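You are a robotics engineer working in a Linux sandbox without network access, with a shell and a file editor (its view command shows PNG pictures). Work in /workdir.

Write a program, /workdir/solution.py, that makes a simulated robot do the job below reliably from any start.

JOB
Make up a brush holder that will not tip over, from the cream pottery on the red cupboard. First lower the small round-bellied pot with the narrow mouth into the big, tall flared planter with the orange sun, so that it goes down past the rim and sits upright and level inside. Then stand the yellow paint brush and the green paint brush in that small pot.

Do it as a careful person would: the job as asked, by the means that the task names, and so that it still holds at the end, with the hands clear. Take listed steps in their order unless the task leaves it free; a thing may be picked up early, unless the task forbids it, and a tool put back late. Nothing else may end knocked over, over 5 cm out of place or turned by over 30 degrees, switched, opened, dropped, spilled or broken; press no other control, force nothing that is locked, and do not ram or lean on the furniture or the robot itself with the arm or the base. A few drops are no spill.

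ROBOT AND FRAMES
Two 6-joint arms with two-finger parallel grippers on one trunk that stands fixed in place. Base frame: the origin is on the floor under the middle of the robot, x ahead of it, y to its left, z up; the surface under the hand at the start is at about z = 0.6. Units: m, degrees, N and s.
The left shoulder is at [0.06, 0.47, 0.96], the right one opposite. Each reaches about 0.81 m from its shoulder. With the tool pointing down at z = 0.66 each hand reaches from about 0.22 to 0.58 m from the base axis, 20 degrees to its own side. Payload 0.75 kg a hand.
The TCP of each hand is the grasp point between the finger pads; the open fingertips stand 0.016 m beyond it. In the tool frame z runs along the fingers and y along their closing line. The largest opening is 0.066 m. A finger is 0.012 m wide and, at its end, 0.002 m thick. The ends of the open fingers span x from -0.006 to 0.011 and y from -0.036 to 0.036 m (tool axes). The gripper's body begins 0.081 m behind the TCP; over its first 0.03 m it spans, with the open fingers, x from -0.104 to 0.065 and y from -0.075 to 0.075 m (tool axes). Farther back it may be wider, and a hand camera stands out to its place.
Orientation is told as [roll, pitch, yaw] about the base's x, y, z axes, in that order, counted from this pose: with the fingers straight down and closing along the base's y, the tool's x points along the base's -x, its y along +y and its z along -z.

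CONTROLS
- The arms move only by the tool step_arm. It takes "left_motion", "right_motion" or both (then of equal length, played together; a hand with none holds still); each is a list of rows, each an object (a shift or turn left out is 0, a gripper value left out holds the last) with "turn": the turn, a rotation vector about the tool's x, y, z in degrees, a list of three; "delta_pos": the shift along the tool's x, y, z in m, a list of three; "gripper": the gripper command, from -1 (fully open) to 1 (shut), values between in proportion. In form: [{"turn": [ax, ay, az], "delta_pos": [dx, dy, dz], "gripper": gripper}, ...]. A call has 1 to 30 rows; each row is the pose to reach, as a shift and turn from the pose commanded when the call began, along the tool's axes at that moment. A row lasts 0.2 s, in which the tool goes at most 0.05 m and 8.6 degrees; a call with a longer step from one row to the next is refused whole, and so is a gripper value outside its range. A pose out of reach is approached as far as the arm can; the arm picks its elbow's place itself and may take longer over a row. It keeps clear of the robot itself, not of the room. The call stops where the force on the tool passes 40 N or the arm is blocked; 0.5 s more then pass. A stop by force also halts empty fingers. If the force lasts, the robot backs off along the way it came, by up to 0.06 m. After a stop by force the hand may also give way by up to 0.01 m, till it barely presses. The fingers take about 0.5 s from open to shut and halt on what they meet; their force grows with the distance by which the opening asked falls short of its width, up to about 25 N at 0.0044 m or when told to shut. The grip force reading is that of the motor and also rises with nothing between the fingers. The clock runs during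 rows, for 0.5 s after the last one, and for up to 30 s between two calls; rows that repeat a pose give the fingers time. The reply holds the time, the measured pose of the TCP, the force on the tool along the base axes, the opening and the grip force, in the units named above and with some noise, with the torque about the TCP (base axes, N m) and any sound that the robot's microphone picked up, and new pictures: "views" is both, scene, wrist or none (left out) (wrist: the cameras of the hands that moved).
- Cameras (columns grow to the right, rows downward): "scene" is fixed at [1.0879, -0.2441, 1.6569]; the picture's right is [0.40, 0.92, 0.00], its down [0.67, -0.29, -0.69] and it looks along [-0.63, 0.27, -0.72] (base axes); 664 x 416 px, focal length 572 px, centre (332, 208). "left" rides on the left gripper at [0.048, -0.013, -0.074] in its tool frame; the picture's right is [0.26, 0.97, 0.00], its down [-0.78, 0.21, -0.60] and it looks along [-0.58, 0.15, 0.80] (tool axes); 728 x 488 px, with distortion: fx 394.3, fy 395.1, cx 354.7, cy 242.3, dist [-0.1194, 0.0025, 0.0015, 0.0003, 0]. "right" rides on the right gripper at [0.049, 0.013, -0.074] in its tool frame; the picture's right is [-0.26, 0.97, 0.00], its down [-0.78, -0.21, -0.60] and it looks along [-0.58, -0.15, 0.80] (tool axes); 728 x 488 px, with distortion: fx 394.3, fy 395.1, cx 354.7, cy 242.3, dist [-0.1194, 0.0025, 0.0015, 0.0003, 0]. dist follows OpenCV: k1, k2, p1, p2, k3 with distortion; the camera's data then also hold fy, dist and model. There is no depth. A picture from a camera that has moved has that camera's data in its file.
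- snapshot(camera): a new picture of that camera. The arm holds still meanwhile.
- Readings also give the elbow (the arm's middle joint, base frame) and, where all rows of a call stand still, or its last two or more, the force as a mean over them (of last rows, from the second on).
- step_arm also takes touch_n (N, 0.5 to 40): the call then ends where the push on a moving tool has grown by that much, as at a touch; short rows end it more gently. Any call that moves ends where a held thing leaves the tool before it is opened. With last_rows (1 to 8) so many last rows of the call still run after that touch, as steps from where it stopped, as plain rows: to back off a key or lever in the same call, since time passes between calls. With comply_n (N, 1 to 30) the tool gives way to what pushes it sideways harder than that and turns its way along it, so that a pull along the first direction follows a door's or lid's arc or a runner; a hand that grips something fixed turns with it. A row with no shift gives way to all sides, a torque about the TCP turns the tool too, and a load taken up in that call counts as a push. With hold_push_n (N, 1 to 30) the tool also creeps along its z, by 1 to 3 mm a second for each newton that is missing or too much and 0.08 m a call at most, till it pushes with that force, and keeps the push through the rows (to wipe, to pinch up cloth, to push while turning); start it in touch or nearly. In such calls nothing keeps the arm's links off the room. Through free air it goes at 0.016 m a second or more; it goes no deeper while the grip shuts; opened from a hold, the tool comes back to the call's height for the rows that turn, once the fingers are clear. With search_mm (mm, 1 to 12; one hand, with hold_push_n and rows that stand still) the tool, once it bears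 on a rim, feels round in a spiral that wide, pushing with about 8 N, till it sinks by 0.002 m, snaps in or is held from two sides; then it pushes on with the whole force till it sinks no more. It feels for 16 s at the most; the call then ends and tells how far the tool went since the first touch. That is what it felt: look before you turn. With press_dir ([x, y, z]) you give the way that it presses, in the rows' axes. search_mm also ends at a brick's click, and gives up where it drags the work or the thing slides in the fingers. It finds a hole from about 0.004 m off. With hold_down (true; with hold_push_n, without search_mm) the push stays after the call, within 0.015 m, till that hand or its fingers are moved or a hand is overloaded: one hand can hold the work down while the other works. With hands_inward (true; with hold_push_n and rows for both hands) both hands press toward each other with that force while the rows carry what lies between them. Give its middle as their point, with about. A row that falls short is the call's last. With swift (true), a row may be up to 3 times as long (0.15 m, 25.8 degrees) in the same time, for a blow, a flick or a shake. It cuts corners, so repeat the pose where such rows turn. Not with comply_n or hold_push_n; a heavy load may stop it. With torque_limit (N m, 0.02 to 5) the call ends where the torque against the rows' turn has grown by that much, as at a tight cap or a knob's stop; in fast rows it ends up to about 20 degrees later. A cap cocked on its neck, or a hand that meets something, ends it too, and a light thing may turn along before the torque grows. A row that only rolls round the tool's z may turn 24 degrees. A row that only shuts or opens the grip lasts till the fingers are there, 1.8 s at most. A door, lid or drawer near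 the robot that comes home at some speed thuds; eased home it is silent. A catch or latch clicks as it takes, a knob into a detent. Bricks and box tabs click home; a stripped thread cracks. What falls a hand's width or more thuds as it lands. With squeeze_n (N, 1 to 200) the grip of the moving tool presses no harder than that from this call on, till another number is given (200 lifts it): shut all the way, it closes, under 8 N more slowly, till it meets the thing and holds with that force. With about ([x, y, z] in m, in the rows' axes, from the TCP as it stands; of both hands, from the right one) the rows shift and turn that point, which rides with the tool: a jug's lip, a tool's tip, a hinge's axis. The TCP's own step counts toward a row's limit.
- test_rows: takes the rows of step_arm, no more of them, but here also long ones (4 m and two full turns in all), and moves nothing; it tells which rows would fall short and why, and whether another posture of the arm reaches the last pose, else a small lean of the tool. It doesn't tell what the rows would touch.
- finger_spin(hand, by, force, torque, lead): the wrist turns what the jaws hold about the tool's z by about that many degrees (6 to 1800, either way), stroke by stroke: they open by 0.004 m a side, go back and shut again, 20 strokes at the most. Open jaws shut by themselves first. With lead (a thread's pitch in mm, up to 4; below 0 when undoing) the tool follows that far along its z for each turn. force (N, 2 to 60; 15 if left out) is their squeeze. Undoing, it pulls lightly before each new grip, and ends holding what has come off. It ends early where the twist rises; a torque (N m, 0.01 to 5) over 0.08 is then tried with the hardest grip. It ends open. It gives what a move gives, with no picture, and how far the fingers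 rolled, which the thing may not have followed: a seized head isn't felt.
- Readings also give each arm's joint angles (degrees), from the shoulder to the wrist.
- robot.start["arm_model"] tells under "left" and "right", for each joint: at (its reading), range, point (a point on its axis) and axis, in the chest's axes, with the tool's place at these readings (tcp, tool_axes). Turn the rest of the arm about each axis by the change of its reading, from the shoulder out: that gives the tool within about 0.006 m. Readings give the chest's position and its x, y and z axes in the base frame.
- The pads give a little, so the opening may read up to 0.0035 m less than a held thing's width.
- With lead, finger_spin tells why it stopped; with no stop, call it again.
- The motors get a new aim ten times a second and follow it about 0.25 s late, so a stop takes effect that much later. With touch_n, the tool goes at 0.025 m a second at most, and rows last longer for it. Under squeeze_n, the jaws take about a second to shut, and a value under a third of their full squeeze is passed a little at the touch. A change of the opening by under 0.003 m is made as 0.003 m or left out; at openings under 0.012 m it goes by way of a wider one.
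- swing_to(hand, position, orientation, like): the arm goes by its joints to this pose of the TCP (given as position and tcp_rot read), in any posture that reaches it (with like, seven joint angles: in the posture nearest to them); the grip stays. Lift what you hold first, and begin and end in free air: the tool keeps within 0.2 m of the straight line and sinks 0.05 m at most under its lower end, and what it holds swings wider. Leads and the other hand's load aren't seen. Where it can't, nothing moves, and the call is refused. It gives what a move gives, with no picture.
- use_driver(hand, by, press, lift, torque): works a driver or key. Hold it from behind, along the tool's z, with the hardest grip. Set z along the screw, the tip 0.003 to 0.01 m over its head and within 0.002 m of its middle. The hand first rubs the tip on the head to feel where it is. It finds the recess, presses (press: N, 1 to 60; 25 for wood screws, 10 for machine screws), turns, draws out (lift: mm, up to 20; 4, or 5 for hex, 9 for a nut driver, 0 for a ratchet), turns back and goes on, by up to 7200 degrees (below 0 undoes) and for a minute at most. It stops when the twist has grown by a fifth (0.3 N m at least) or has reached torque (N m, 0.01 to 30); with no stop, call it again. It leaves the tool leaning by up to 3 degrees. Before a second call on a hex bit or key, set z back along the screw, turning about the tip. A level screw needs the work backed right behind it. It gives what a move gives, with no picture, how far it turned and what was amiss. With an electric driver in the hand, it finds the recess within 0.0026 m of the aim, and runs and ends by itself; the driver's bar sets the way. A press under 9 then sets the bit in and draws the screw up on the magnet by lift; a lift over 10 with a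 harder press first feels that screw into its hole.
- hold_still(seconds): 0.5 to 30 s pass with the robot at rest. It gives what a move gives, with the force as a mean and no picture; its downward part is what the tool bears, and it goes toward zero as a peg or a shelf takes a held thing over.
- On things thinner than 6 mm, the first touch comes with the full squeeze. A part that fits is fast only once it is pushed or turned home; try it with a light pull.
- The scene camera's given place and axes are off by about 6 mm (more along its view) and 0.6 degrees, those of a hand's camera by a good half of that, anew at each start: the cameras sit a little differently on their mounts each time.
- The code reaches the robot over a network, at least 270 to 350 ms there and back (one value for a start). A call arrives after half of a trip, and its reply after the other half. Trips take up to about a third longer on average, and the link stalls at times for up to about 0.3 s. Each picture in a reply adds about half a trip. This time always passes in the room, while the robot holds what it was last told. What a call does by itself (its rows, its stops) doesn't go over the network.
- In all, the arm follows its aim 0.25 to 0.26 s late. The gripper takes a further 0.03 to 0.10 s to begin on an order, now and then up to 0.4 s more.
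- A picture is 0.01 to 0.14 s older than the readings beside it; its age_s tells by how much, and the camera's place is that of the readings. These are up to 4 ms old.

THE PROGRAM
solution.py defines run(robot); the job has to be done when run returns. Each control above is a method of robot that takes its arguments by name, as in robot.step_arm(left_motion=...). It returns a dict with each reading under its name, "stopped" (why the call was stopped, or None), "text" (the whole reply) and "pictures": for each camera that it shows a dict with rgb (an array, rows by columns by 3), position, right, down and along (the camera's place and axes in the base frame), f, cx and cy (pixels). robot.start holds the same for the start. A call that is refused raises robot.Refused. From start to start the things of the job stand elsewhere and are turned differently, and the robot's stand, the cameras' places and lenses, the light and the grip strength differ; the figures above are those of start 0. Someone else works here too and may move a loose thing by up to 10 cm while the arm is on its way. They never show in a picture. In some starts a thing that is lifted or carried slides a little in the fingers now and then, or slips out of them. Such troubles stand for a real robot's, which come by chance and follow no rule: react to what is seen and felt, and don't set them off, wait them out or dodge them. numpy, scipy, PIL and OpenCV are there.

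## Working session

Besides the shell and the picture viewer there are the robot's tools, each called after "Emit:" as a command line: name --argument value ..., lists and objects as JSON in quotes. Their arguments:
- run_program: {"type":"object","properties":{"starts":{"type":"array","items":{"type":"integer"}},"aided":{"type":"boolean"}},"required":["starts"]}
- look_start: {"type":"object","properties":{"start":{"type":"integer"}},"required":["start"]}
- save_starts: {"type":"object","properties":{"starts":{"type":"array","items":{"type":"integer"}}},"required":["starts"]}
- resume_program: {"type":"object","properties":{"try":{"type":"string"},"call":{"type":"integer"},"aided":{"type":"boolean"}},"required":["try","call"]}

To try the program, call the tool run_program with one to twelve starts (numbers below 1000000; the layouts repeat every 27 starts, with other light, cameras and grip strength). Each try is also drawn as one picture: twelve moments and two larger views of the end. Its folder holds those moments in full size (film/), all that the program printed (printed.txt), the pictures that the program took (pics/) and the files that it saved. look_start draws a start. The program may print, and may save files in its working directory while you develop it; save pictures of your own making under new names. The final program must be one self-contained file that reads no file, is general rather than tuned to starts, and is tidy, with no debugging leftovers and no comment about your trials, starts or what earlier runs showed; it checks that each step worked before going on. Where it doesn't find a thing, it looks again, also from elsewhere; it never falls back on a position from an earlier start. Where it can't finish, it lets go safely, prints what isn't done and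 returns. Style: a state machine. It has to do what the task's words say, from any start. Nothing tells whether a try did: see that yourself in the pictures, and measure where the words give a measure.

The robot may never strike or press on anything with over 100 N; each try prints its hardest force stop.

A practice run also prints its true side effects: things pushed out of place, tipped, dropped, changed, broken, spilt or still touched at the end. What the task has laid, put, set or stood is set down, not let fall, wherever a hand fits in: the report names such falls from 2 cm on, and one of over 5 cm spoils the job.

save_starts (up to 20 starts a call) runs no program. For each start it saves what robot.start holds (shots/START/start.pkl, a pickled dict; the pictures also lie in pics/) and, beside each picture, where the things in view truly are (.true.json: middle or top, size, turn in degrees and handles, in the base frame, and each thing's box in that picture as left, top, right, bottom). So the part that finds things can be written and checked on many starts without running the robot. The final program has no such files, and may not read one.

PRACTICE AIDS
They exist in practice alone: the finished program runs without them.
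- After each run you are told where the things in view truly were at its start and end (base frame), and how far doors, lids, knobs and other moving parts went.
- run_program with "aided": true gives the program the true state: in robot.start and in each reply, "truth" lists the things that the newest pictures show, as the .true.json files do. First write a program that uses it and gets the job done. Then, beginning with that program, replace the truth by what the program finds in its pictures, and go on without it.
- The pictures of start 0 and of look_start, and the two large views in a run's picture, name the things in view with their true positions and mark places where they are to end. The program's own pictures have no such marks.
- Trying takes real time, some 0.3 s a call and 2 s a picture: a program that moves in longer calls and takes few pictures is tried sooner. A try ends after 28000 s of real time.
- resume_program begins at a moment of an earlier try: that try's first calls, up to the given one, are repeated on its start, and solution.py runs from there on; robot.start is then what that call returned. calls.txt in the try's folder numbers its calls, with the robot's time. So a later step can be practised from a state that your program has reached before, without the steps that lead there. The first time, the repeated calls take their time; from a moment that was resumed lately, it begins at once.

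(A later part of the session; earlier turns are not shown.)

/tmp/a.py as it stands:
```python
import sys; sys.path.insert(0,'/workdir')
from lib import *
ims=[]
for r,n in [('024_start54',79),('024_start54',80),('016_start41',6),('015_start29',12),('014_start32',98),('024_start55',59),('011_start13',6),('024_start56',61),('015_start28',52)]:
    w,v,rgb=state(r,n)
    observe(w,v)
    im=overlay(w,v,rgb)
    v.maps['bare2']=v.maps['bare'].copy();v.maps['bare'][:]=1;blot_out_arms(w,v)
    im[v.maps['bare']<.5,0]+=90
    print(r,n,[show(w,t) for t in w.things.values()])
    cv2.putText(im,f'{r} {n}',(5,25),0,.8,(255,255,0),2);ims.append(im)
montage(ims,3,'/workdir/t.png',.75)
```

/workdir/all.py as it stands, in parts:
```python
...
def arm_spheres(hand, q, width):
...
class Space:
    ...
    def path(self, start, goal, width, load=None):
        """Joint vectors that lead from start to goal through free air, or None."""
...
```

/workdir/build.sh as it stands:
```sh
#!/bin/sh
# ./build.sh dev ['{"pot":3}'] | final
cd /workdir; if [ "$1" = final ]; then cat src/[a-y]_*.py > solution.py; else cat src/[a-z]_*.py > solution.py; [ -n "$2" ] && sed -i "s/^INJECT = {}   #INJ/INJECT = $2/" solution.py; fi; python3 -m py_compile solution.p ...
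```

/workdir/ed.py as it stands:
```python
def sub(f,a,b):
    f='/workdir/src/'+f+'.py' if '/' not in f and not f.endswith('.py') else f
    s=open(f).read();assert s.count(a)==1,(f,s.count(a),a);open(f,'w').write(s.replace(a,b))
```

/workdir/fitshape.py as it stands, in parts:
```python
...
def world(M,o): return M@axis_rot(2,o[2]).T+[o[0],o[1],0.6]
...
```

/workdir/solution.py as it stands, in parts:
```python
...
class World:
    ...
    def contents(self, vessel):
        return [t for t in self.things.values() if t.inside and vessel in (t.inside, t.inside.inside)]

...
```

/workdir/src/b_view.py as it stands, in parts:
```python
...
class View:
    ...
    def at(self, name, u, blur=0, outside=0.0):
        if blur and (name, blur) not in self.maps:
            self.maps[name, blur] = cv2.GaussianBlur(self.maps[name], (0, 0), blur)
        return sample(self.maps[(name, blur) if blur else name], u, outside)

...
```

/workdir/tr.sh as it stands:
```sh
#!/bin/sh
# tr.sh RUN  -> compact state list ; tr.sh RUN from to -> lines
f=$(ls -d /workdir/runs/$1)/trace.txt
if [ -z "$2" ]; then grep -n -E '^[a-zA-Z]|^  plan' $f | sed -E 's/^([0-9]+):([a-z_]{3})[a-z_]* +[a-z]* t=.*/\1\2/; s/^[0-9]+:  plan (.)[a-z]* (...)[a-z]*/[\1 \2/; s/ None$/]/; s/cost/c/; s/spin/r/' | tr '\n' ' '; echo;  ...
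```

View /workdir/t.png

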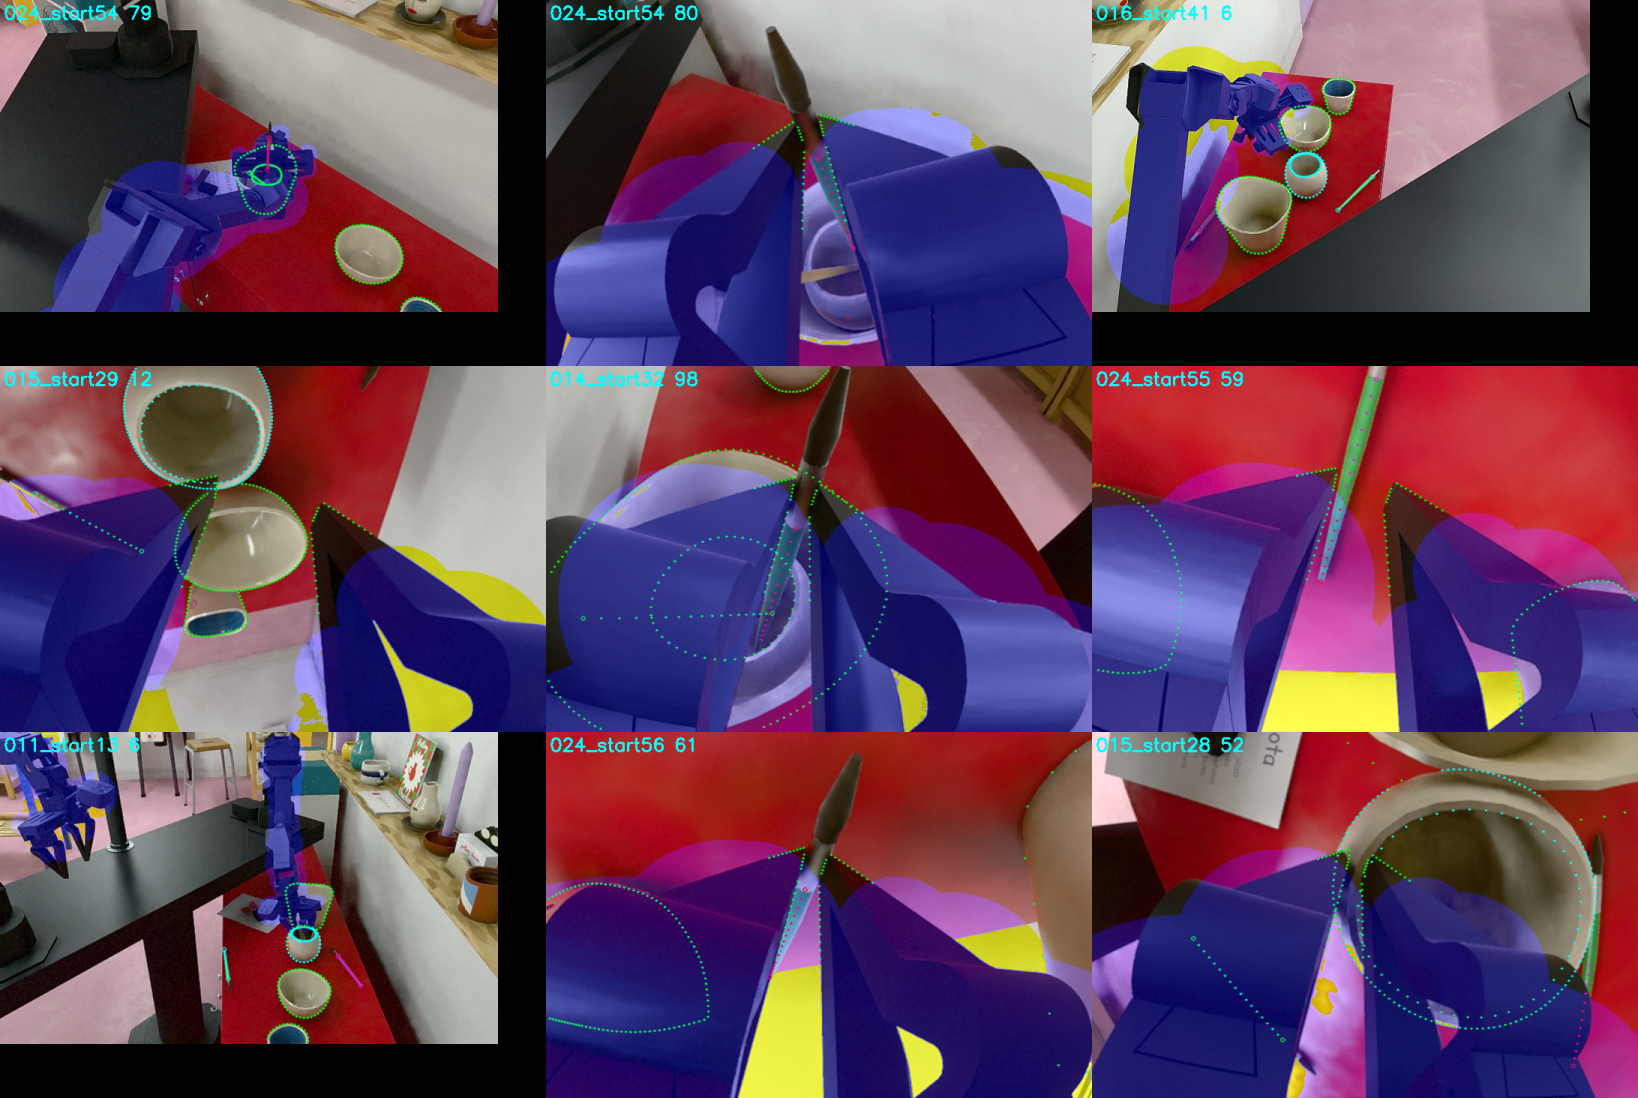

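```bash
cd /workdir; cat > /tmp/e.py <<'E'
import sys; sys.path.insert(0,'/workdir')
from ed import sub
sub('e_find','''arm_spheres(hand, reading.q + world.x[world.at[hand, "joints"]], reading.width)''','''arm_spheres(hand, reading.q + world.x[world.at[hand, "joints"]], reading.width + 0.018)''')
E
python3 /tmp/e.py; sed -i 's/im\[v.maps\[.bare.\]<.5,0\]+=90/im[v.maps["bare"]<.5,0]|=96/' /tmp/a.py; python3 /tmp/a.py >/dev/null
```

```text
(no output)
```

View /workdir/t.png

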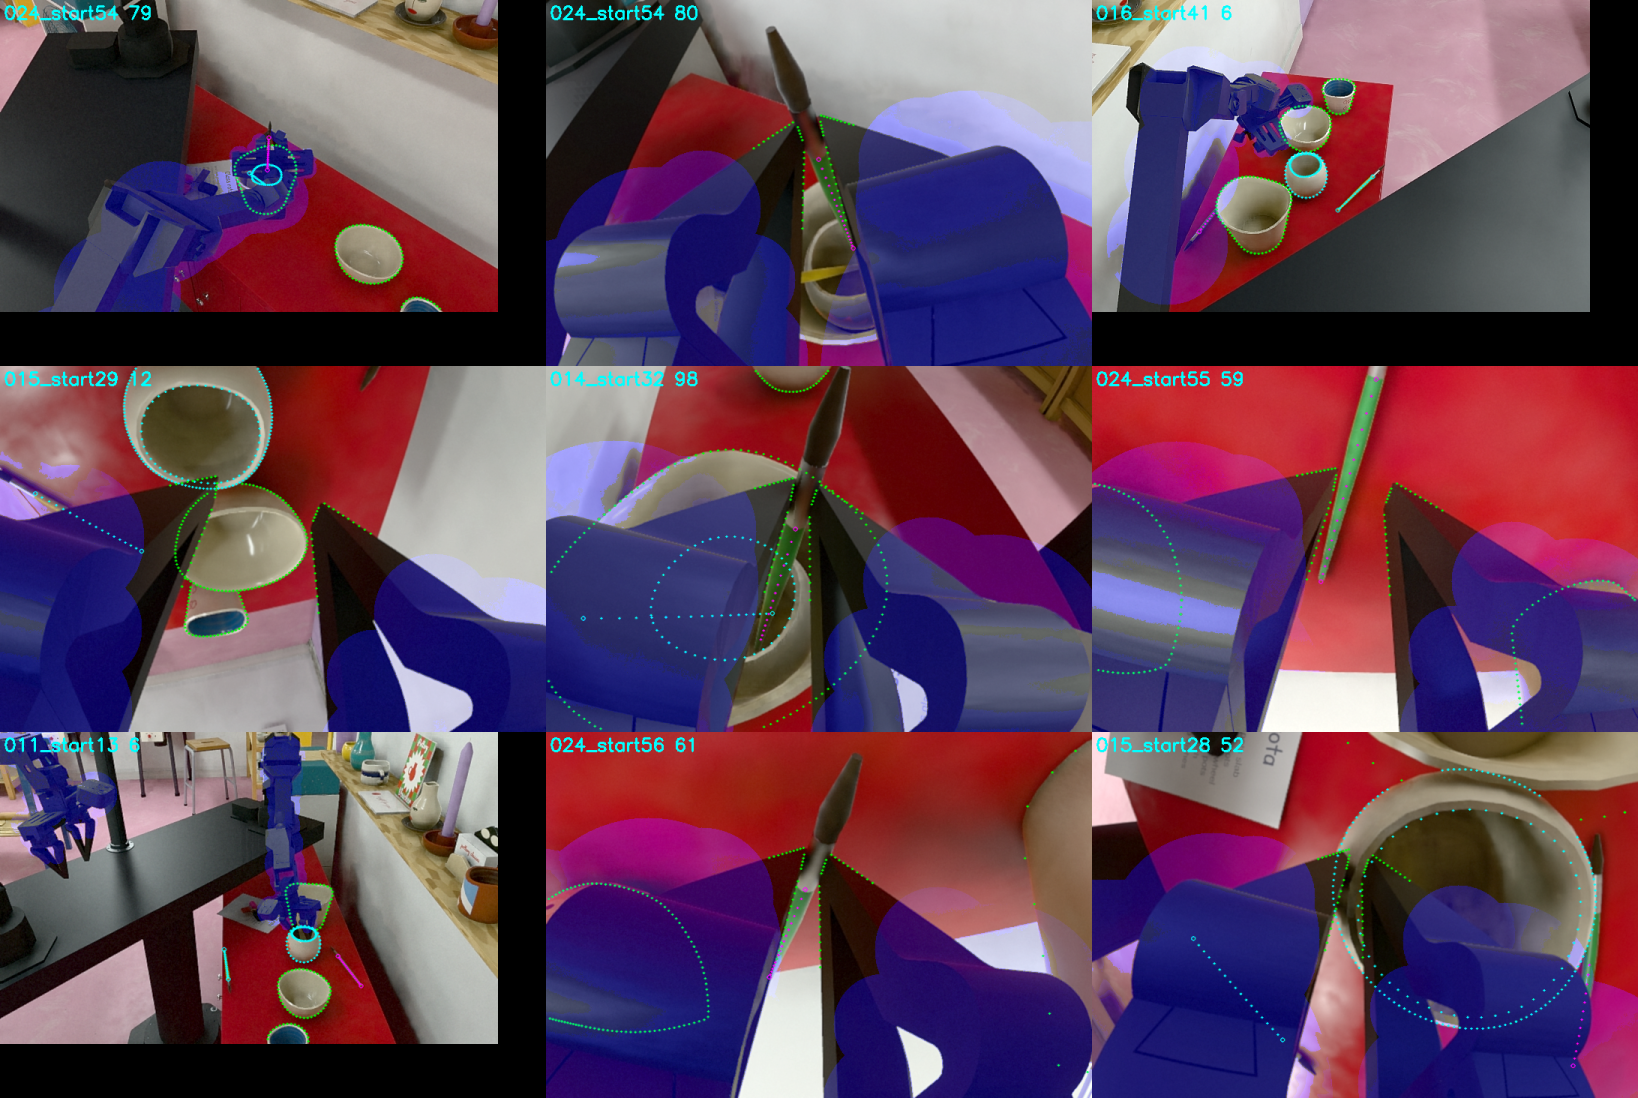

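```bash
cd /workdir; cat > /tmp/e.py <<'E'
import sys; sys.path.insert(0,'/workdir')
from ed import sub
sub('e_find','''    before, fresh = (world.x.copy(), world.P.copy()), {}

    def fit(doubtful=()):''','''    before, doubtful, fresh = (world.x.copy(), world.P.copy()), [], {}

    def fit():''')
sub('e_find','''        matched = fit(gone + world.contents(planter))
''','''        doubtful += gone + world.contents(planter)
        matched = fit()
''')
E
python3 /tmp/e.py; ./build.sh dev; grep -n "INJECT = " solution.py
```

```text
2512 solution.py
2450:INJECT = {}   #INJ
```

Emit:
run_program --starts '[300,301,302,303,304,305,306,307,308,309,310,311]'

```text
start 300: the program ran to its end; ended at 204 s after 79 calls; force stops 0; side effects: none; picture: runs/025_start300/film.png
truly, at the start (base frame, m): sun pinch pot middle [0.409, -0.231, 0.641], turned -104.0 degrees; sun planter top [0.464, -0.052, 0.607], turned -67.0 degrees; paint brush middle [0.237, -0.264, 0.604], turned -96.0 degrees; sun cup top [0.409, -0.231, 0.607], turned -104.0 degrees; paint brush middle [0.518, -0.356, 0.604], turned 90.0 degrees; key bunch middle [0.295, 0.036, 0.61], turned -70.0 degrees; sun planter middle [0.464, -0.052, 0.657], turned -67.0 degrees; rota sheet middle [0.283, 0.037, 0.601], its own corners [[0.249, 0.165, 0.601], [0.152, 0.038, 0.6], [0.318, -0.09, 0.605], [0.415, 0.037, 0.6]], 100% lying open; candle holder middle [0.665, -0.375, 1.039], turned -90.0 degrees; saucer middle [0.665, -0.259, 1.03], turned -98.0 degrees; cream bud vase middle [0.665, -0.259, 1.078], turned -98.0 degrees; envelope pack middle [0.628, -0.078, 1.024], turned -90.0 degrees; candle middle [0.665, -0.375, 1.135], turned -90.0 degrees; card pack middle [0.662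, -0.493, 1.059], turned -90.0 degrees; card holder middle [0.661, -0.493, 1.072], turned -90.0 degrees; sun bowl middle [0.379, -0.406, 0.636], turned -110.0 degrees
truly, at the end (base frame, m): sun pinch pot middle [0.463, -0.049, 0.648], turned -124.0 degrees; sun planter top [0.464, -0.052, 0.607], turned -67.0 degrees; paint brush middle [0.435, -0.042, 0.69], turned 168.0 degrees; sun cup top [0.463, -0.049, 0.614], turned -124.0 degrees; paint brush middle [0.494, -0.052, 0.692], turned 13.0 degrees; glazed pinch pot middle [0.66, 0.37, 1.051], turned -171.0 degrees; candle middle [0.665, -0.375, 1.135], turned -90.0 degrees; candle holder middle [0.665, -0.375, 1.039], turned -90.0 degrees; glazed vase middle [0.66, 0.25, 1.086], turned 43.0 degrees; cream bud vase middle [0.665, -0.259, 1.078], turned -98.0 degrees; saucer middle [0.665, -0.259, 1.03], turned -98.0 degrees; glazed beaker middle [0.66, 0.48, 1.066], turned -143.0 degrees; card pack middle [0.662, -0.493, 1.059], turned -90.0 degrees; card holder middle [0.661, -0.493, 1.072], turned -90.0 degrees; terracotta cup middle [0.625, -0.608, 1.054], turned -98.0 degrees
Done: the pot sits in the planter and both brushes stand in it

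start 301: the program ran to its end; ended at 296 s after 110 calls; force stops 0; side effects: none; picture: runs/025_start301/film.png
truly, at the start (base frame, m): sun pinch pot middle [0.449, 0.086, 0.641], turned -53.0 degrees; sun planter top [0.365, 0.205, 0.607], turned -53.0 degrees; paint brush middle [0.378, -0.076, 0.604], turned 153.0 degrees; paint brush middle [0.483, 0.268, 0.604], turned 140.0 degrees; envelope pack middle [0.499, 0.389, 1.024], turned -45.0 degrees; striped mug middle [0.403, 0.53, 1.051], turned -45.0 degrees; sun planter middle [0.365, 0.205, 0.657], turned -53.0 degrees; voucher stand middle [0.554, 0.451, 1.105], turned -45.0 degrees; saucer middle [0.654, 0.287, 1.03], turned -53.0 degrees; cream bud vase middle [0.654, 0.287, 1.078], turned -53.0 degrees; key bunch middle [0.183, 0.234, 0.61], turned -25.0 degrees; rota sheet middle [0.174, 0.227, 0.601], its own corners [[0.059, 0.292, 0.601], [0.08, 0.134, 0.6], [0.288, 0.161, 0.605], [0.267, 0.32, 0.6]], 100% lying open; sun bowl middle [0.555, -0.019, 0.636], turned -65.0 degrees; candle holder middle [0.735, 0.205, 1.039], turned -45.0 degrees; candle middle [0.735, 0.205, 1.135], turned -45.0 degrees
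truly, at the end (base frame, m): sun pinch pot middle [0.366, 0.205, 0.648], turned 17.0 degrees; sun planter top [0.365, 0.205, 0.607], turned -53.0 degrees; paint brush middle [0.347, 0.182, 0.691], turned -123.0 degrees; sun cup top [0.366, 0.205, 0.614], turned 17.0 degrees; paint brush middle [0.393, 0.188, 0.701], turned -16.0 degrees; striped mug middle [0.403, 0.53, 1.051], turned -45.0 degrees; envelope pack middle [0.499, 0.389, 1.024], turned -45.0 degrees; voucher stand middle [0.554, 0.451, 1.105], turned -45.0 degrees; cream bud vase middle [0.654, 0.287, 1.078], turned -53.0 degrees; saucer middle [0.654, 0.287, 1.03], turned -53.0 degrees
truly, parts that move: red cupboard right door turns from 0 (shut) to 110 (open) degrees: 0 at the start, 0 to 0 on the way, 0 at the end
Done: the pot sits in the planter and both brushes stand in it

start 302: the program ran to its end; ended at 308 s after 124 calls; force stops 1, the hardest at 40 N; side effects: none; picture: runs/025_start302/film.png
truly, at the start (base frame, m): sun pinch pot middle [0.351, -0.194, 0.641], turned -168.0 degrees; sun planter top [0.465, 0.008, 0.607], turned -170.0 degrees; paint brush middle [0.265, -0.209, 0.604], turned -98.0 degrees; paint brush middle [0.503, -0.306, 0.604], turned 99.0 degrees; terracotta cup middle [0.625, -0.558, 1.054], turned -98.0 degrees; card holder middle [0.661, -0.444, 1.072], turned -90.0 degrees; candle holder middle [0.665, -0.325, 1.039], turned -90.0 degrees; key bunch middle [0.295, 0.086, 0.61], turned -70.0 degrees; sun planter middle [0.465, 0.008, 0.657], turned -170.0 degrees; rota sheet middle [0.283, 0.087, 0.601], its own corners [[0.249, 0.215, 0.601], [0.152, 0.088, 0.6], [0.318, -0.04, 0.605], [0.415, 0.087, 0.6]], 100%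 lying open; saucer middle [0.665, -0.21, 1.03], turned -98.0 degrees; cream bud vase middle [0.665, -0.21, 1.078], turned -98.0 degrees; sun bowl middle [0.379, -0.356, 0.636], turned -110.0 degrees; envelope pack middle [0.628, -0.028, 1.024], turned -90.0 degrees; pink bud vase middle [0.69, -0.633, 1.096], turned -98.0 degrees; doodled cup middle [0.32, -0.51, 0.635], turned -98.0 degrees
truly, at the end (base frame, m): sun pinch pot middle [0.463, 0.013, 0.648], turned -94.0 degrees; sun planter top [0.465, 0.008, 0.607], turned -169.0 degrees; paint brush middle [0.451, -0.013, 0.689], turned -110.0 degrees; sun cup top [0.463, 0.013, 0.614], turned -94.0 degrees; paint brush middle [0.473, 0.04, 0.692], turned 86.0 degrees; candle middle [0.665, -0.325, 1.135], turned -90.0 degrees; candle holder middle [0.665, -0.325, 1.039], turned -90.0 degrees; card pack middle [0.662, -0.444, 1.059], turned -90.0 degrees; card holder middle [0.661, -0.444, 1.072], turned -90.0 degrees; terracotta cup middle [0.625, -0.558, 1.054], turned -98.0 degrees; cream bud vase middle [0.665, -0.21, 1.078], turned -98.0 degrees; saucer middle [0.665, -0.21, 1.03], turned -98.0 degrees
Setback: the right arm stopped in row 30 (right hand): the held thing left the tool; the commanded pose is now the measured one
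Setback: the right arm stopped in row 1 (right hand): the force on the tool passed its limit at 40 N (the readings are from after the stop); the commanded pose is now the measured one
Setback: the right arm stopped in row 8 (right hand): the held thing left the tool; the commanded pose is now the measured one
Done: the pot sits in the planter and both brushes stand in it

start 303: the program ran to its end; ended at 284 s after 113 calls; force stops 0; side effects: none; picture: runs/025_start303/film.png
truly, at the start (base frame, m): sun pinch pot middle [0.484, 0.05, 0.641], turned -53.0 degrees; sun planter top [0.409, 0.307, 0.607], turned 151.0 degrees; paint brush middle [0.382, -0.058, 0.604], turned -36.0 degrees; paint brush middle [0.547, 0.141, 0.604], turned -46.0 degrees; envelope pack middle [0.535, 0.354, 1.024], turned -45.0 degrees; sun planter middle [0.409, 0.307, 0.657], turned 151.0 degrees; voucher stand middle [0.59, 0.416, 1.105], turned -45.0 degrees; saucer middle [0.689, 0.251, 1.03], turned -53.0 degrees; cream bud vase middle [0.689, 0.251, 1.078], turned -53.0 degrees; key bunch middle [0.218, 0.198, 0.61], turned -25.0 degrees; rota sheet middle [0.209, 0.191, 0.601], its own corners [[0.095, 0.257, 0.601], [0.116, 0.099, 0.6], [0.324, 0.126, 0.605], [0.303, 0.284, 0.6]], 100% lying open; candle holder middle [0.771, 0.17, 1.039], turned -45.0 degrees; candle middle [0.771, 0.17, 1.135], turned -45.0 degrees
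truly, at the end (base frame, m): sun pinch pot middle [0.408, 0.305, 0.648], turned 159.0 degrees; sun planter top [0.409, 0.307, 0.607], turned 151.0 degrees; paint brush middle [0.382, 0.316, 0.689], turned 158.0 degrees; sun cup top [0.408, 0.305, 0.614], turned 159.0 degrees; paint brush middle [0.438, 0.296, 0.692], turned 0.0 degrees; envelope pack middle [0.535, 0.354, 1.024], turned -45.0 degrees; voucher stand middle [0.59, 0.416, 1.105], turned -45.0 degrees; cream bud vase middle [0.689, 0.251, 1.078], turned -53.0 degrees; saucer middle [0.689, 0.251, 1.03], turned -53.0 degrees
truly, parts that move: red cupboard right door turns from 0 (shut) to 110 (open) degrees: 0 at the start, 0 to 0 on the way, 0 at the end
Done: the pot sits in the planter and both brushes stand in it

start 304: the program ran to its end; ended at 300 s after 118 calls; force stops 0; side effects: none; picture: runs/025_start304/film.png
truly, at the start (base frame, m): sun pinch pot middle [0.378, -0.057, 0.641], turned -98.0 degrees; sun planter top [0.505, 0.166, 0.607], turned -55.0 degrees; paint brush middle [0.261, -0.123, 0.604], turned -94.0 degrees; sun cup top [0.378, -0.057, 0.607], turned -98.0 degrees; paint brush middle [0.513, -0.164, 0.604], turned -109.0 degrees; envelope pack middle [0.628, 0.122, 1.024], turned -90.0 degrees; candle holder middle [0.665, -0.175, 1.039], turned -90.0 degrees; card holder middle [0.661, -0.294, 1.072], turned -90.0 degrees; saucer middle [0.665, -0.06, 1.03], turned -98.0 degrees; sun bowl middle [0.379, -0.206, 0.636], turned -110.0 degrees; cream bud vase middle [0.665, -0.06, 1.078], turned -98.0 degrees; doodled cup middle [0.32, -0.36, 0.635], turned -98.0 degrees; voucher stand middle [0.711, 0.127, 1.105], turned -90.0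 degrees; striped mug middle [0.66, 0.29, 1.051], turned -90.0 degrees; sun planter middle [0.505, 0.166, 0.657], turned -55.0 degrees; key bunch middle [0.295, 0.236, 0.61], turned -70.0 degrees
truly, at the end (base frame, m): sun pinch pot middle [0.508, 0.164, 0.648], turned -76.0 degrees; sun planter top [0.505, 0.166, 0.607], turned -55.0 degrees; paint brush middle [0.498, 0.192, 0.689], turned 109.0 degrees; sun cup top [0.508, 0.164, 0.614], turned -76.0 degrees; paint brush middle [0.527, 0.14, 0.692], turned -30.0 degrees; terracotta cup middle [0.625, -0.408, 1.054], turned -98.0 degrees; card pack middle [0.662, -0.294, 1.059], turned -90.0 degrees; striped mug middle [0.66, 0.29, 1.051], turned -90.0 degrees; card holder middle [0.661, -0.294, 1.072], turned -90.0 degrees; candle middle [0.665, -0.175, 1.135], turned -90.0 degrees; candle holder middle [0.665, -0.175, 1.039], turned -90.0 degrees; envelope pack middle [0.628, 0.122, 1.024], turned -90.0 degrees; pink bud vase middle [0.69, -0.483, 1.096], turned -98.0 degrees
Done: the pot sits in the planter and both brushes stand in it

start 305: the program ran to its end; ended at 420 s after 166 calls; force stops 0; side effects: none; picture: runs/025_start305/film.png
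truly, at the start (base frame, m): sun pinch pot middle [0.473, -0.11, 0.641], turned -175.0 degrees; sun planter top [0.556, 0.073, 0.607], turned 175.0 degrees; paint brush middle [0.259, -0.198, 0.604], turned 93.0 degrees; paint brush middle [0.59, -0.205, 0.604], turned -60.0 degrees; terracotta cup middle [0.675, -0.458, 1.054], turned -98.0 degrees; envelope pack middle [0.678, 0.072, 1.024], turned -90.0 degrees; card pack middle [0.712, -0.343, 1.059], turned -90.0 degrees; card holder middle [0.711, -0.343, 1.072], turned -90.0 degrees; candle holder middle [0.715, -0.225, 1.039], turned -90.0 degrees; sun planter middle [0.556, 0.073, 0.657], turned 175.0 degrees; candle middle [0.715, -0.225, 1.135], turned -90.0 degrees; pink bud vase middle [0.74, -0.533, 1.096], turned -98.0 degrees; saucer middle [0.715, -0.109, 1.03], turned -98.0 degrees; striped mug middle [0.71, 0.24, 1.051], turned -90.0 degrees; cream bud vase middle [0.715, -0.109, 1.078], turned -98.0 degrees; doodled cup middle [0.37, -0.41, 0.635], turned -98.0 degrees
truly, at the end (base frame, m): sun pinch pot middle [0.532, 0.078, 0.648], turned -59.0 degrees; sun planter top [0.531, 0.077, 0.607], turned 168.0 degrees; paint brush middle [0.527, 0.049, 0.689], turned -100.0 degrees; sun cup top [0.532, 0.078, 0.614], turned -59.0 degrees; paint brush middle [0.537, 0.108, 0.693], turned 58.0 degrees; terracotta cup middle [0.675, -0.458, 1.054], turned -98.0 degrees
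truly, parts that move: red cupboard right door turns from 0 (shut) to 110 (open) degrees: 0 at the start, 0 to 0 on the way, 0 at the end
Setback: the left arm stopped in row 5 (left hand): the held thing left the tool; the commanded pose is now the measured one
Setback: a straight move is out of the left arm's reach
Done: the pot sits in the planter and both brushes stand in it

start 306: the program ran to its end; ended at 209 s after 79 calls; force stops 0; side effects: none; picture: runs/025_start306/film.png
truly, at the start (base frame, m): sun pinch pot middle [0.378, -0.307, 0.641], turned -98.0 degrees; paint brush middle [0.239, -0.219, 0.604], turned 47.0 degrees; sun cup top [0.378, -0.307, 0.607], turned -98.0 degrees; paint brush middle [0.514, -0.396, 0.604], turned -100.0 degrees; key bunch middle [0.295, -0.014, 0.61], turned -70.0 degrees; rota sheet middle [0.283, -0.013, 0.601], its own corners [[0.249, 0.115, 0.601], [0.152, -0.012, 0.6], [0.318, -0.14, 0.605], [0.415, -0.013, 0.6]], 100% lying open; sun bowl middle [0.379, -0.456, 0.636], turned -110.0 degrees; sun planter middle [0.486, -0.104, 0.657], turned 104.0 degrees; saucer middle [0.665, -0.309, 1.03], turned -98.0 degrees; candle holder middle [0.665, -0.425, 1.039], turned -90.0 degrees; cream bud vase middle [0.665, -0.309, 1.078], turned -98.0 degrees; envelope pack middle [0.628, -0.128, 1.024], turned -90.0 degrees; doodled cup middle [0.32, -0.61, 0.635], turned -98.0 degrees; striped mug middle [0.66, 0.04, 1.051], turned -90.0 degrees; candle middle [0.665, -0.425, 1.135], turned -90.0 degrees; card pack middle [0.662, -0.543, 1.059], turned -90.0 degrees
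truly, at the end (base frame, m): sun pinch pot middle [0.488, -0.102, 0.648], turned 171.0 degrees; paint brush middle [0.5, -0.075, 0.691], turned 55.0 degrees; paint brush middle [0.516, -0.09, 0.692], turned 43.0 degrees; cream bud vase middle [0.665, -0.309, 1.078], turned -98.0 degrees; saucer middle [0.665, -0.309, 1.03], turned -98.0 degrees; candle middle [0.665, -0.425, 1.135], turned -90.0 degrees; candle holder middle [0.665, -0.425, 1.039], turned -90.0 degrees; envelope pack middle [0.628, -0.128, 1.024], turned -90.0 degrees; card pack middle [0.662, -0.543, 1.059], turned -90.0 degrees; card holder middle [0.661, -0.543, 1.072], turned -90.0 degrees
Done: the pot sits in the planter and both brushes stand in it

start 307: the program ran to its end; ended at 274 s after 113 calls; force stops 1, the hardest at 40 N; side effects: none; picture: runs/025_start307/film.png
truly, at the start (base frame, m): sun pinch pot middle [0.484, 0.05, 0.641], turned -53.0 degrees; sun planter top [0.382, 0.273, 0.607], turned 59.0 degrees; paint brush middle [0.443, -0.159, 0.604], turned 156.0 degrees; paint brush middle [0.546, 0.181, 0.604], turned -180.0 degrees; envelope pack middle [0.534, 0.354, 1.024], turned -45.0 degrees; striped mug middle [0.438, 0.495, 1.051], turned -45.0 degrees; voucher stand middle [0.589, 0.416, 1.105], turned -45.0 degrees; saucer middle [0.689, 0.252, 1.03], turned -53.0 degrees; cream bud vase middle [0.689, 0.252, 1.078], turned -53.0 degrees; sun planter middle [0.382, 0.273, 0.657], turned 59.0 degrees; glazed vase middle [0.325, 0.608, 1.086], turned 88.0 degrees; candle holder middle [0.771, 0.17, 1.039], turned -45.0 degrees; candle middle [0.771, 0.17, 1.135], turned -45.0 degrees; sun bowl middle [0.591, -0.054, 0.636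], turned -65.0 degrees; key bunch middle [0.218, 0.198, 0.61], turned -25.0 degrees
truly, at the end (base frame, m): sun pinch pot middle [0.386, 0.272, 0.648], turned 80.0 degrees; sun planter top [0.382, 0.273, 0.607], turned 59.0 degrees; paint brush middle [0.359, 0.284, 0.689], turned 155.0 degrees; sun cup top [0.386, 0.272, 0.614], turned 80.0 degrees; paint brush middle [0.412, 0.255, 0.691], turned -14.0 degrees; striped mug middle [0.438, 0.495, 1.051], turned -45.0 degrees; glazed vase middle [0.325, 0.608, 1.086], turned 88.0 degrees; envelope pack middle [0.534, 0.354, 1.024], turned -45.0 degrees; voucher stand middle [0.589, 0.416, 1.105], turned -45.0 degrees; glazed pinch pot middle [0.24, 0.693, 1.051], turned -126.0 degrees; cream bud vase middle [0.689, 0.252, 1.078], turned -53.0 degrees; saucer middle [0.689, 0.252, 1.03], turned -53.0 degrees
truly, parts that move: red cupboard right door turns from 0 (shut) to 110 (open) degrees: 0 at the start, 0 to 0 on the way, 0 at the end
Setback: the right arm stopped in row 1 (right hand): the force on the tool passed its limit at 40 N (the readings are from after the stop); the commanded pose is now the measured one
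Done: the pot sits in the planter and both brushes stand in it

start 308: the program ran to its end; ended at 211 s after 82 calls; force stops 0; side effects: none; picture: runs/025_start308/film.png
truly, at the start (base frame, m): sun pinch pot middle [0.496, 0.128, 0.641], turned 135.0 degrees; sun planter top [0.337, 0.158, 0.607], turned 44.0 degrees; paint brush middle [0.432, -0.088, 0.604], turned 138.0 degrees; paint brush middle [0.465, 0.272, 0.604], turned -50.0 degrees; envelope pack middle [0.499, 0.389, 1.024], turned -45.0 degrees; striped mug middle [0.403, 0.53, 1.051], turned -45.0 degrees; voucher stand middle [0.554, 0.451, 1.105], turned -45.0 degrees; sun bowl middle [0.555, -0.019, 0.636], turned -65.0 degrees; saucer middle [0.654, 0.287, 1.03], turned -53.0 degrees; cream bud vase middle [0.654, 0.287, 1.078], turned -53.0 degrees; doodled cup middle [0.623, -0.169, 0.635], turned -53.0 degrees; sun planter middle [0.337, 0.158, 0.657], turned 44.0 degrees; glazed vase middle [0.29, 0.643, 1.086], turned 88.0 degrees; candle holder middle [0.736, 0.205, 1.039], turned -45.0 degrees; key bunch middle [0.183, 0.234, 0.61], turned -25.0 degrees; rota sheet middle [0.174, 0.227, 0.601], its own corners [[0.06, 0.292, 0.601], [0.08, 0.134, 0.6], [0.289, 0.161, 0.601], [0.267, 0.32, 0.6]], 100% lying open
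truly, at the end (base frame, m): sun pinch pot middle [0.339, 0.156, 0.648], turned 153.0 degrees; paint brush middle [0.311, 0.166, 0.689], turned 156.0 degrees; sun cup top [0.339, 0.156, 0.614], turned 153.0 degrees; paint brush middle [0.368, 0.162, 0.691], turned -4.0 degrees; striped mug middle [0.403, 0.53, 1.051], turned -45.0 degrees; envelope pack middle [0.499, 0.389, 1.024], turned -45.0 degrees; glazed vase middle [0.29, 0.643, 1.086], turned 88.0 degrees; voucher stand middle [0.554, 0.451, 1.105], turned -45.0 degrees; saucer middle [0.654, 0.287, 1.03], turned -53.0 degrees
Done: the pot sits in the planter and both brushes stand in it

start 309: the program ran to its end; ended at 324 s after 117 calls; force stops 0; side effects: none; picture: runs/025_start309/film.png
truly, at the start (base frame, m): sun pinch pot middle [0.484, 0.05, 0.641], turned -53.0 degrees; sun planter top [0.4, 0.17, 0.607], turned -53.0 degrees; paint brush middle [0.366, -0.045, 0.604], turned -37.0 degrees; paint brush middle [0.546, 0.168, 0.604], turned -49.0 degrees; envelope pack middle [0.535, 0.354, 1.024], turned -45.0 degrees; saucer middle [0.689, 0.251, 1.03], turned -53.0 degrees; striped mug middle [0.439, 0.495, 1.051], turned -45.0 degrees; sun planter middle [0.4, 0.17, 0.657], turned -53.0 degrees; cream bud vase middle [0.689, 0.251, 1.078], turned -53.0 degrees; sun bowl middle [0.591, -0.054, 0.636], turned -65.0 degrees; rota sheet middle [0.209, 0.191, 0.601], its own corners [[0.095, 0.257, 0.601], [0.116, 0.099, 0.6], [0.324, 0.126, 0.605], [0.303, 0.284, 0.6]], 100% lying open; doodled cup middle [0.658, -0.205, 0.635], turned -53.0 degrees; glazed vase middle [0.325, 0.608, 1.086], turned 88.0 degrees
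truly, at the end (base frame, m): sun pinch pot middle [0.379, 0.181, 0.648], turned -130.0 degrees; sun planter top [0.376, 0.18, 0.607], turned -44.0 degrees; paint brush middle [0.351, 0.189, 0.689], turned 163.0 degrees; sun cup top [0.379, 0.181, 0.614], turned -130.0 degrees; paint brush middle [0.348, 0.181, 0.692], turned 162.0 degrees; striped mug middle [0.439, 0.495, 1.051], turned -45.0 degrees; envelope pack middle [0.535, 0.354, 1.024], turned -45.0 degrees; glazed pinch pot middle [0.24, 0.693, 1.051], turned -126.0 degrees; voucher stand middle [0.59, 0.416, 1.105], turned -45.0 degrees; sun planter middle [0.376, 0.18, 0.656], turned -44.0 degrees; glazed beaker middle [0.163, 0.771, 1.066], turned -98.0 degrees; key bunch middle [0.218, 0.198, 0.61], turned -25.0 degrees; rota sheet middle [0.209, 0.191, 0.601], its own corners [[0.095, 0.257, 0.601], [0.116, 0.099, 0.6], [0.324, 0.126, 0.605], [0.303, 0.284, 0.6]], 100% lying open; saucer middle [0.689, 0.251, 1.03], turned -53.0 degrees
truly, parts that move: red cupboard right door turns from 0 (shut) to 110 (open) degrees: 0 at the start, 0 to 0 on the way, 0 at the end
Done: the pot sits in the planter and both brushes stand in it

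start 310: the program ran to its end; ended at 338 s after 129 calls; force stops 0; side effects: none; picture: runs/025_start310/film.png
truly, at the start (base frame, m): sun pinch pot middle [0.413, 0.121, 0.641], turned -53.0 degrees; sun planter top [0.309, 0.332, 0.607], turned -132.0 degrees; paint brush middle [0.278, -0.012, 0.604], turned -40.0 degrees; sun cup top [0.413, 0.121, 0.607], turned -53.0 degrees; paint brush middle [0.515, 0.227, 0.604], turned 150.0 degrees; envelope pack middle [0.464, 0.424, 1.024], turned -45.0 degrees; striped mug middle [0.368, 0.566, 1.051], turned -45.0 degrees; voucher stand middle [0.519, 0.487, 1.105], turned -45.0 degrees; saucer middle [0.618, 0.322, 1.03], turned -53.0 degrees; cream bud vase middle [0.618, 0.322, 1.078], turned -53.0 degrees; sun planter middle [0.309, 0.332, 0.657], turned -132.0 degrees; candle holder middle [0.7, 0.241, 1.039], turned -45.0 degrees; sun bowl middle [0.52, 0.017, 0.636], turned -65.0 degrees; key bunch middle [0.147, 0.269, 0.61], turned -25.0 degrees; rota sheet middle [0.139, 0.262, 0.601], its own corners [[0.024, 0.328, 0.601], [0.045, 0.169, 0.6], [0.253, 0.197, 0.605], [0.232, 0.355, 0.6]], 100% lying open
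truly, at the end (base frame, m): sun pinch pot middle [0.311, 0.331, 0.648], turned 114.0 degrees; sun planter top [0.309, 0.332, 0.607], turned -132.0 degrees; paint brush middle [0.341, 0.331, 0.689], turned -4.0 degrees; sun cup top [0.311, 0.331, 0.614], turned 114.0 degrees; paint brush middle [0.281, 0.333, 0.69], turned 164.0 degrees; envelope pack middle [0.464, 0.424, 1.024], turned -45.0 degrees; striped mug middle [0.368, 0.566, 1.051], turned -45.0 degrees; voucher stand middle [0.519, 0.487, 1.105], turned -45.0 degrees; cream bud vase middle [0.618, 0.322, 1.078], turned -53.0 degrees; saucer middle [0.618, 0.322, 1.03], turned -53.0 degrees; sun planter middle [0.309, 0.332, 0.656], turned -132.0 degrees
truly, parts that move: red cupboard right door turns from 0 (shut) to 110 (open) degrees: 0 at the start, 0 to 0 on the way, 0 at the end
Setback: the left arm stopped in row 15 (left hand): the held thing left the tool; the commanded pose is now the measured one
Setback: the yellow brush is not between the fingers
Done: the pot sits in the planter and both brushes stand in it

start 311: the program ran to its end; ended at 329 s after 119 calls; force stops 0; side effects: none; picture: runs/025_start311/film.png
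truly, at the start (base frame, m): sun pinch pot middle [0.491, 0.131, 0.641], turned 129.0 degrees; sun planter top [0.384, 0.213, 0.607], turned 44.0 degrees; paint brush middle [0.355, -0.045, 0.604], turned -76.0 degrees; paint brush middle [0.483, 0.286, 0.604], turned 120.0 degrees; envelope pack middle [0.499, 0.389, 1.024], turned -45.0 degrees; striped mug middle [0.403, 0.53, 1.051], turned -45.0 degrees; voucher stand middle [0.554, 0.451, 1.105], turned -45.0 degrees; saucer middle [0.654, 0.287, 1.03], turned -53.0 degrees; cream bud vase middle [0.654, 0.287, 1.078], turned -53.0 degrees; sun planter middle [0.384, 0.213, 0.657], turned 44.0 degrees; sun bowl middle [0.555, -0.019, 0.636], turned -65.0 degrees; candle holder middle [0.736, 0.205, 1.039], turned -45.0 degrees; key bunch middle [0.183, 0.234, 0.61], turned -25.0 degrees; rota sheet middle [0.174, 0.227, 0.601], its own corners [[0.06, 0.292, 0.601], [0.08, 0.134, 0.6], [0.289, 0.161, 0.605], [0.267, 0.32, 0.6]], 100% lying open; candle middle [0.736, 0.205, 1.135], turned -45.0 degrees
truly, at the end (base frame, m): sun pinch pot middle [0.356, 0.199, 0.648], turned 169.0 degrees; sun planter top [0.352, 0.2, 0.607], turned 48.0 degrees; paint brush middle [0.367, 0.172, 0.689], turned -61.0 degrees; sun cup top [0.356, 0.199, 0.614], turned 169.0 degrees; paint brush middle [0.345, 0.227, 0.691], turned 124.0 degrees; envelope pack middle [0.499, 0.389, 1.024], turned -45.0 degrees; voucher stand middle [0.554, 0.451, 1.105], turned -45.0 degrees; glazed pinch pot middle [0.205, 0.728, 1.051], turned -126.0 degrees; cream bud vase middle [0.654, 0.287, 1.078], turned -53.0 degrees; saucer middle [0.654, 0.287, 1.03], turned -53.0 degrees
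truly, parts that move: red cupboard right door turns from 0 (shut) to 110 (open) degrees: 0 at the start, 0 to 0 on the way, 0 at the end
Done: the pot sits in the planter and both brushes stand in it
```

```bash
cd /workdir; cp -r src old/src_v6; for s in 302 307 305 310; do ./tr.sh 025_start$s; echo; done
```

```text
1sur 8dec 12dec [r pot g21 r60 c3.6] 14app 18gra 21lif 25car 29car 31:SETBACK the right arm stopped in row 30 (right hand): the held thing left the tool; the commanded pose is now the measured one 32rec 35dec 36ins 43dec [r yel s140 p15 r-10 c2.4] 45app 50gra 55:SETBACK the right arm stopped in row 1 (right hand): the force on the tool passed its limit at 40 N (the readings are from after the stop); the commanded pose is now the measured one 56rec 60dec 61ins 68dec [r yel s105 p-5 r-10 c3.4 [330.  -72.1 604. ] 70app 74gra 80lif 84car 88low 92rel 96dec [r yel s140 p15 r0 c0.2] 98app 102gra 106lif 110car 112:SETBACK the right arm stopped in row 8 (right hand): the held thing left the tool; the commanded pose is now the measured one 113rec 116dec 117ins 124dec [r yel s140 p15 r0 c0.4] 126app 130gra 134lif 138car 143low 150rel 152ins 161dec [r gre s140 p15 r0 c1.1] 163app 167gra 172lif 176car 180car 184low 191rel 193ins 204dec 205fin 

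1sur 8dec 12dec [l pot g14 r260 c3.2] 14app 18gra 21lif 25car 30low 37rel 40ins 47dec 52dec [r yel s122 p5 r0 c3.6 [452.9 -70.  604. ] 54app 58gra 62:SETBACK the right arm stopped in row 1 (right hand): the force on the tool passed its limit at 40 N (the readings are from after the stop); the commanded pose is now the measured one 63rec 67dec 68ins 76dec [r yel s122 p-5f r0 c3.8 [452.9 -70.  604. ] 78app 83gra 87lif 91car 96low 100rel 104dec [l yel s140 p15 r0 c0.2] 106app 111gra 115lif 119car 123low 130rel 132ins 141dec [l gre s140 p5 r0 c2.7] 143app 147gra 152lif 156car 161low 168rel 170ins 181dec 182fin 

1sur 8dec 12dec [l pla g0 r150 c11.6 [538.1  76.7 600. ] 14app 21gra 24sli 28ins 39dec [r pot g0 r0 c6.1 [325. -25. 600.] 41app 45gra 48lif 52car 57low 61rel 65dec [l pot g21 r170 c3.6] 67app 73gra 76lif 80car 82:SETBACK the left arm stopped in row 5 (left hand): the held thing left the tool; the commanded pose is now the measured one 83rec 86dec 87exa 96dec [l pot g21 r150 c3.5] 98app 103gra 106lif 110car 115low 119:SETBACK a straight move is out of the left arm's reach 120rec 121lif 125car 130low 138rel 141ins 148dec [r yel s141 p25 r10 c1.2] 150app 157gra 162lif 166car 171low 179rel 181ins 190dec 191sea 194dec [r gre s122 p5f r27 c10.1 [ 370.  -152.9  604. ] 196app 200gra 205lif 209car 213low 217rel 221dec [l gre s140 p15 r0 c1.2] 223app 229gra 233lif 237car 241low 248rel 250ins 261dec 262fin 

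1sur 8dec 12dec [l pot g0 r0 c2.9] 14app 18gra 21lif 25car 27:SETBACK the left arm stopped in row 15 (left hand): the held thing left the tool; the commanded pose is now the measured one 28rec 32dec 33exa 42dec [l pot push lean-0 c1.6 44app 48pus 53dec 54exa 63dec [l pot g0 r40 c2.9] 65app 70gra 73lif 77car 81low 88rel 91ins 98dec [l yel s105 p-15f r0 c3.2 [272.1 105.  604. ] 100app 104gra 108:SETBACK the yellow brush is not between the fingers 109rec 113dec 114ins 121dec [l yel s80 p-15 r0 c3.1 [427.9 170.  604. ] 123app 127gra 131lif 135car 139low 143rel 147dec [l yel s140 p15 r0 c0.2] 149app 153gra 157lif 161car 165low 172rel 174ins 183dec [l gre s140 p5 r0 c1.5] 185app 189gra 193lif 197car 201low 208rel 210ins 221dec 222fin 
```

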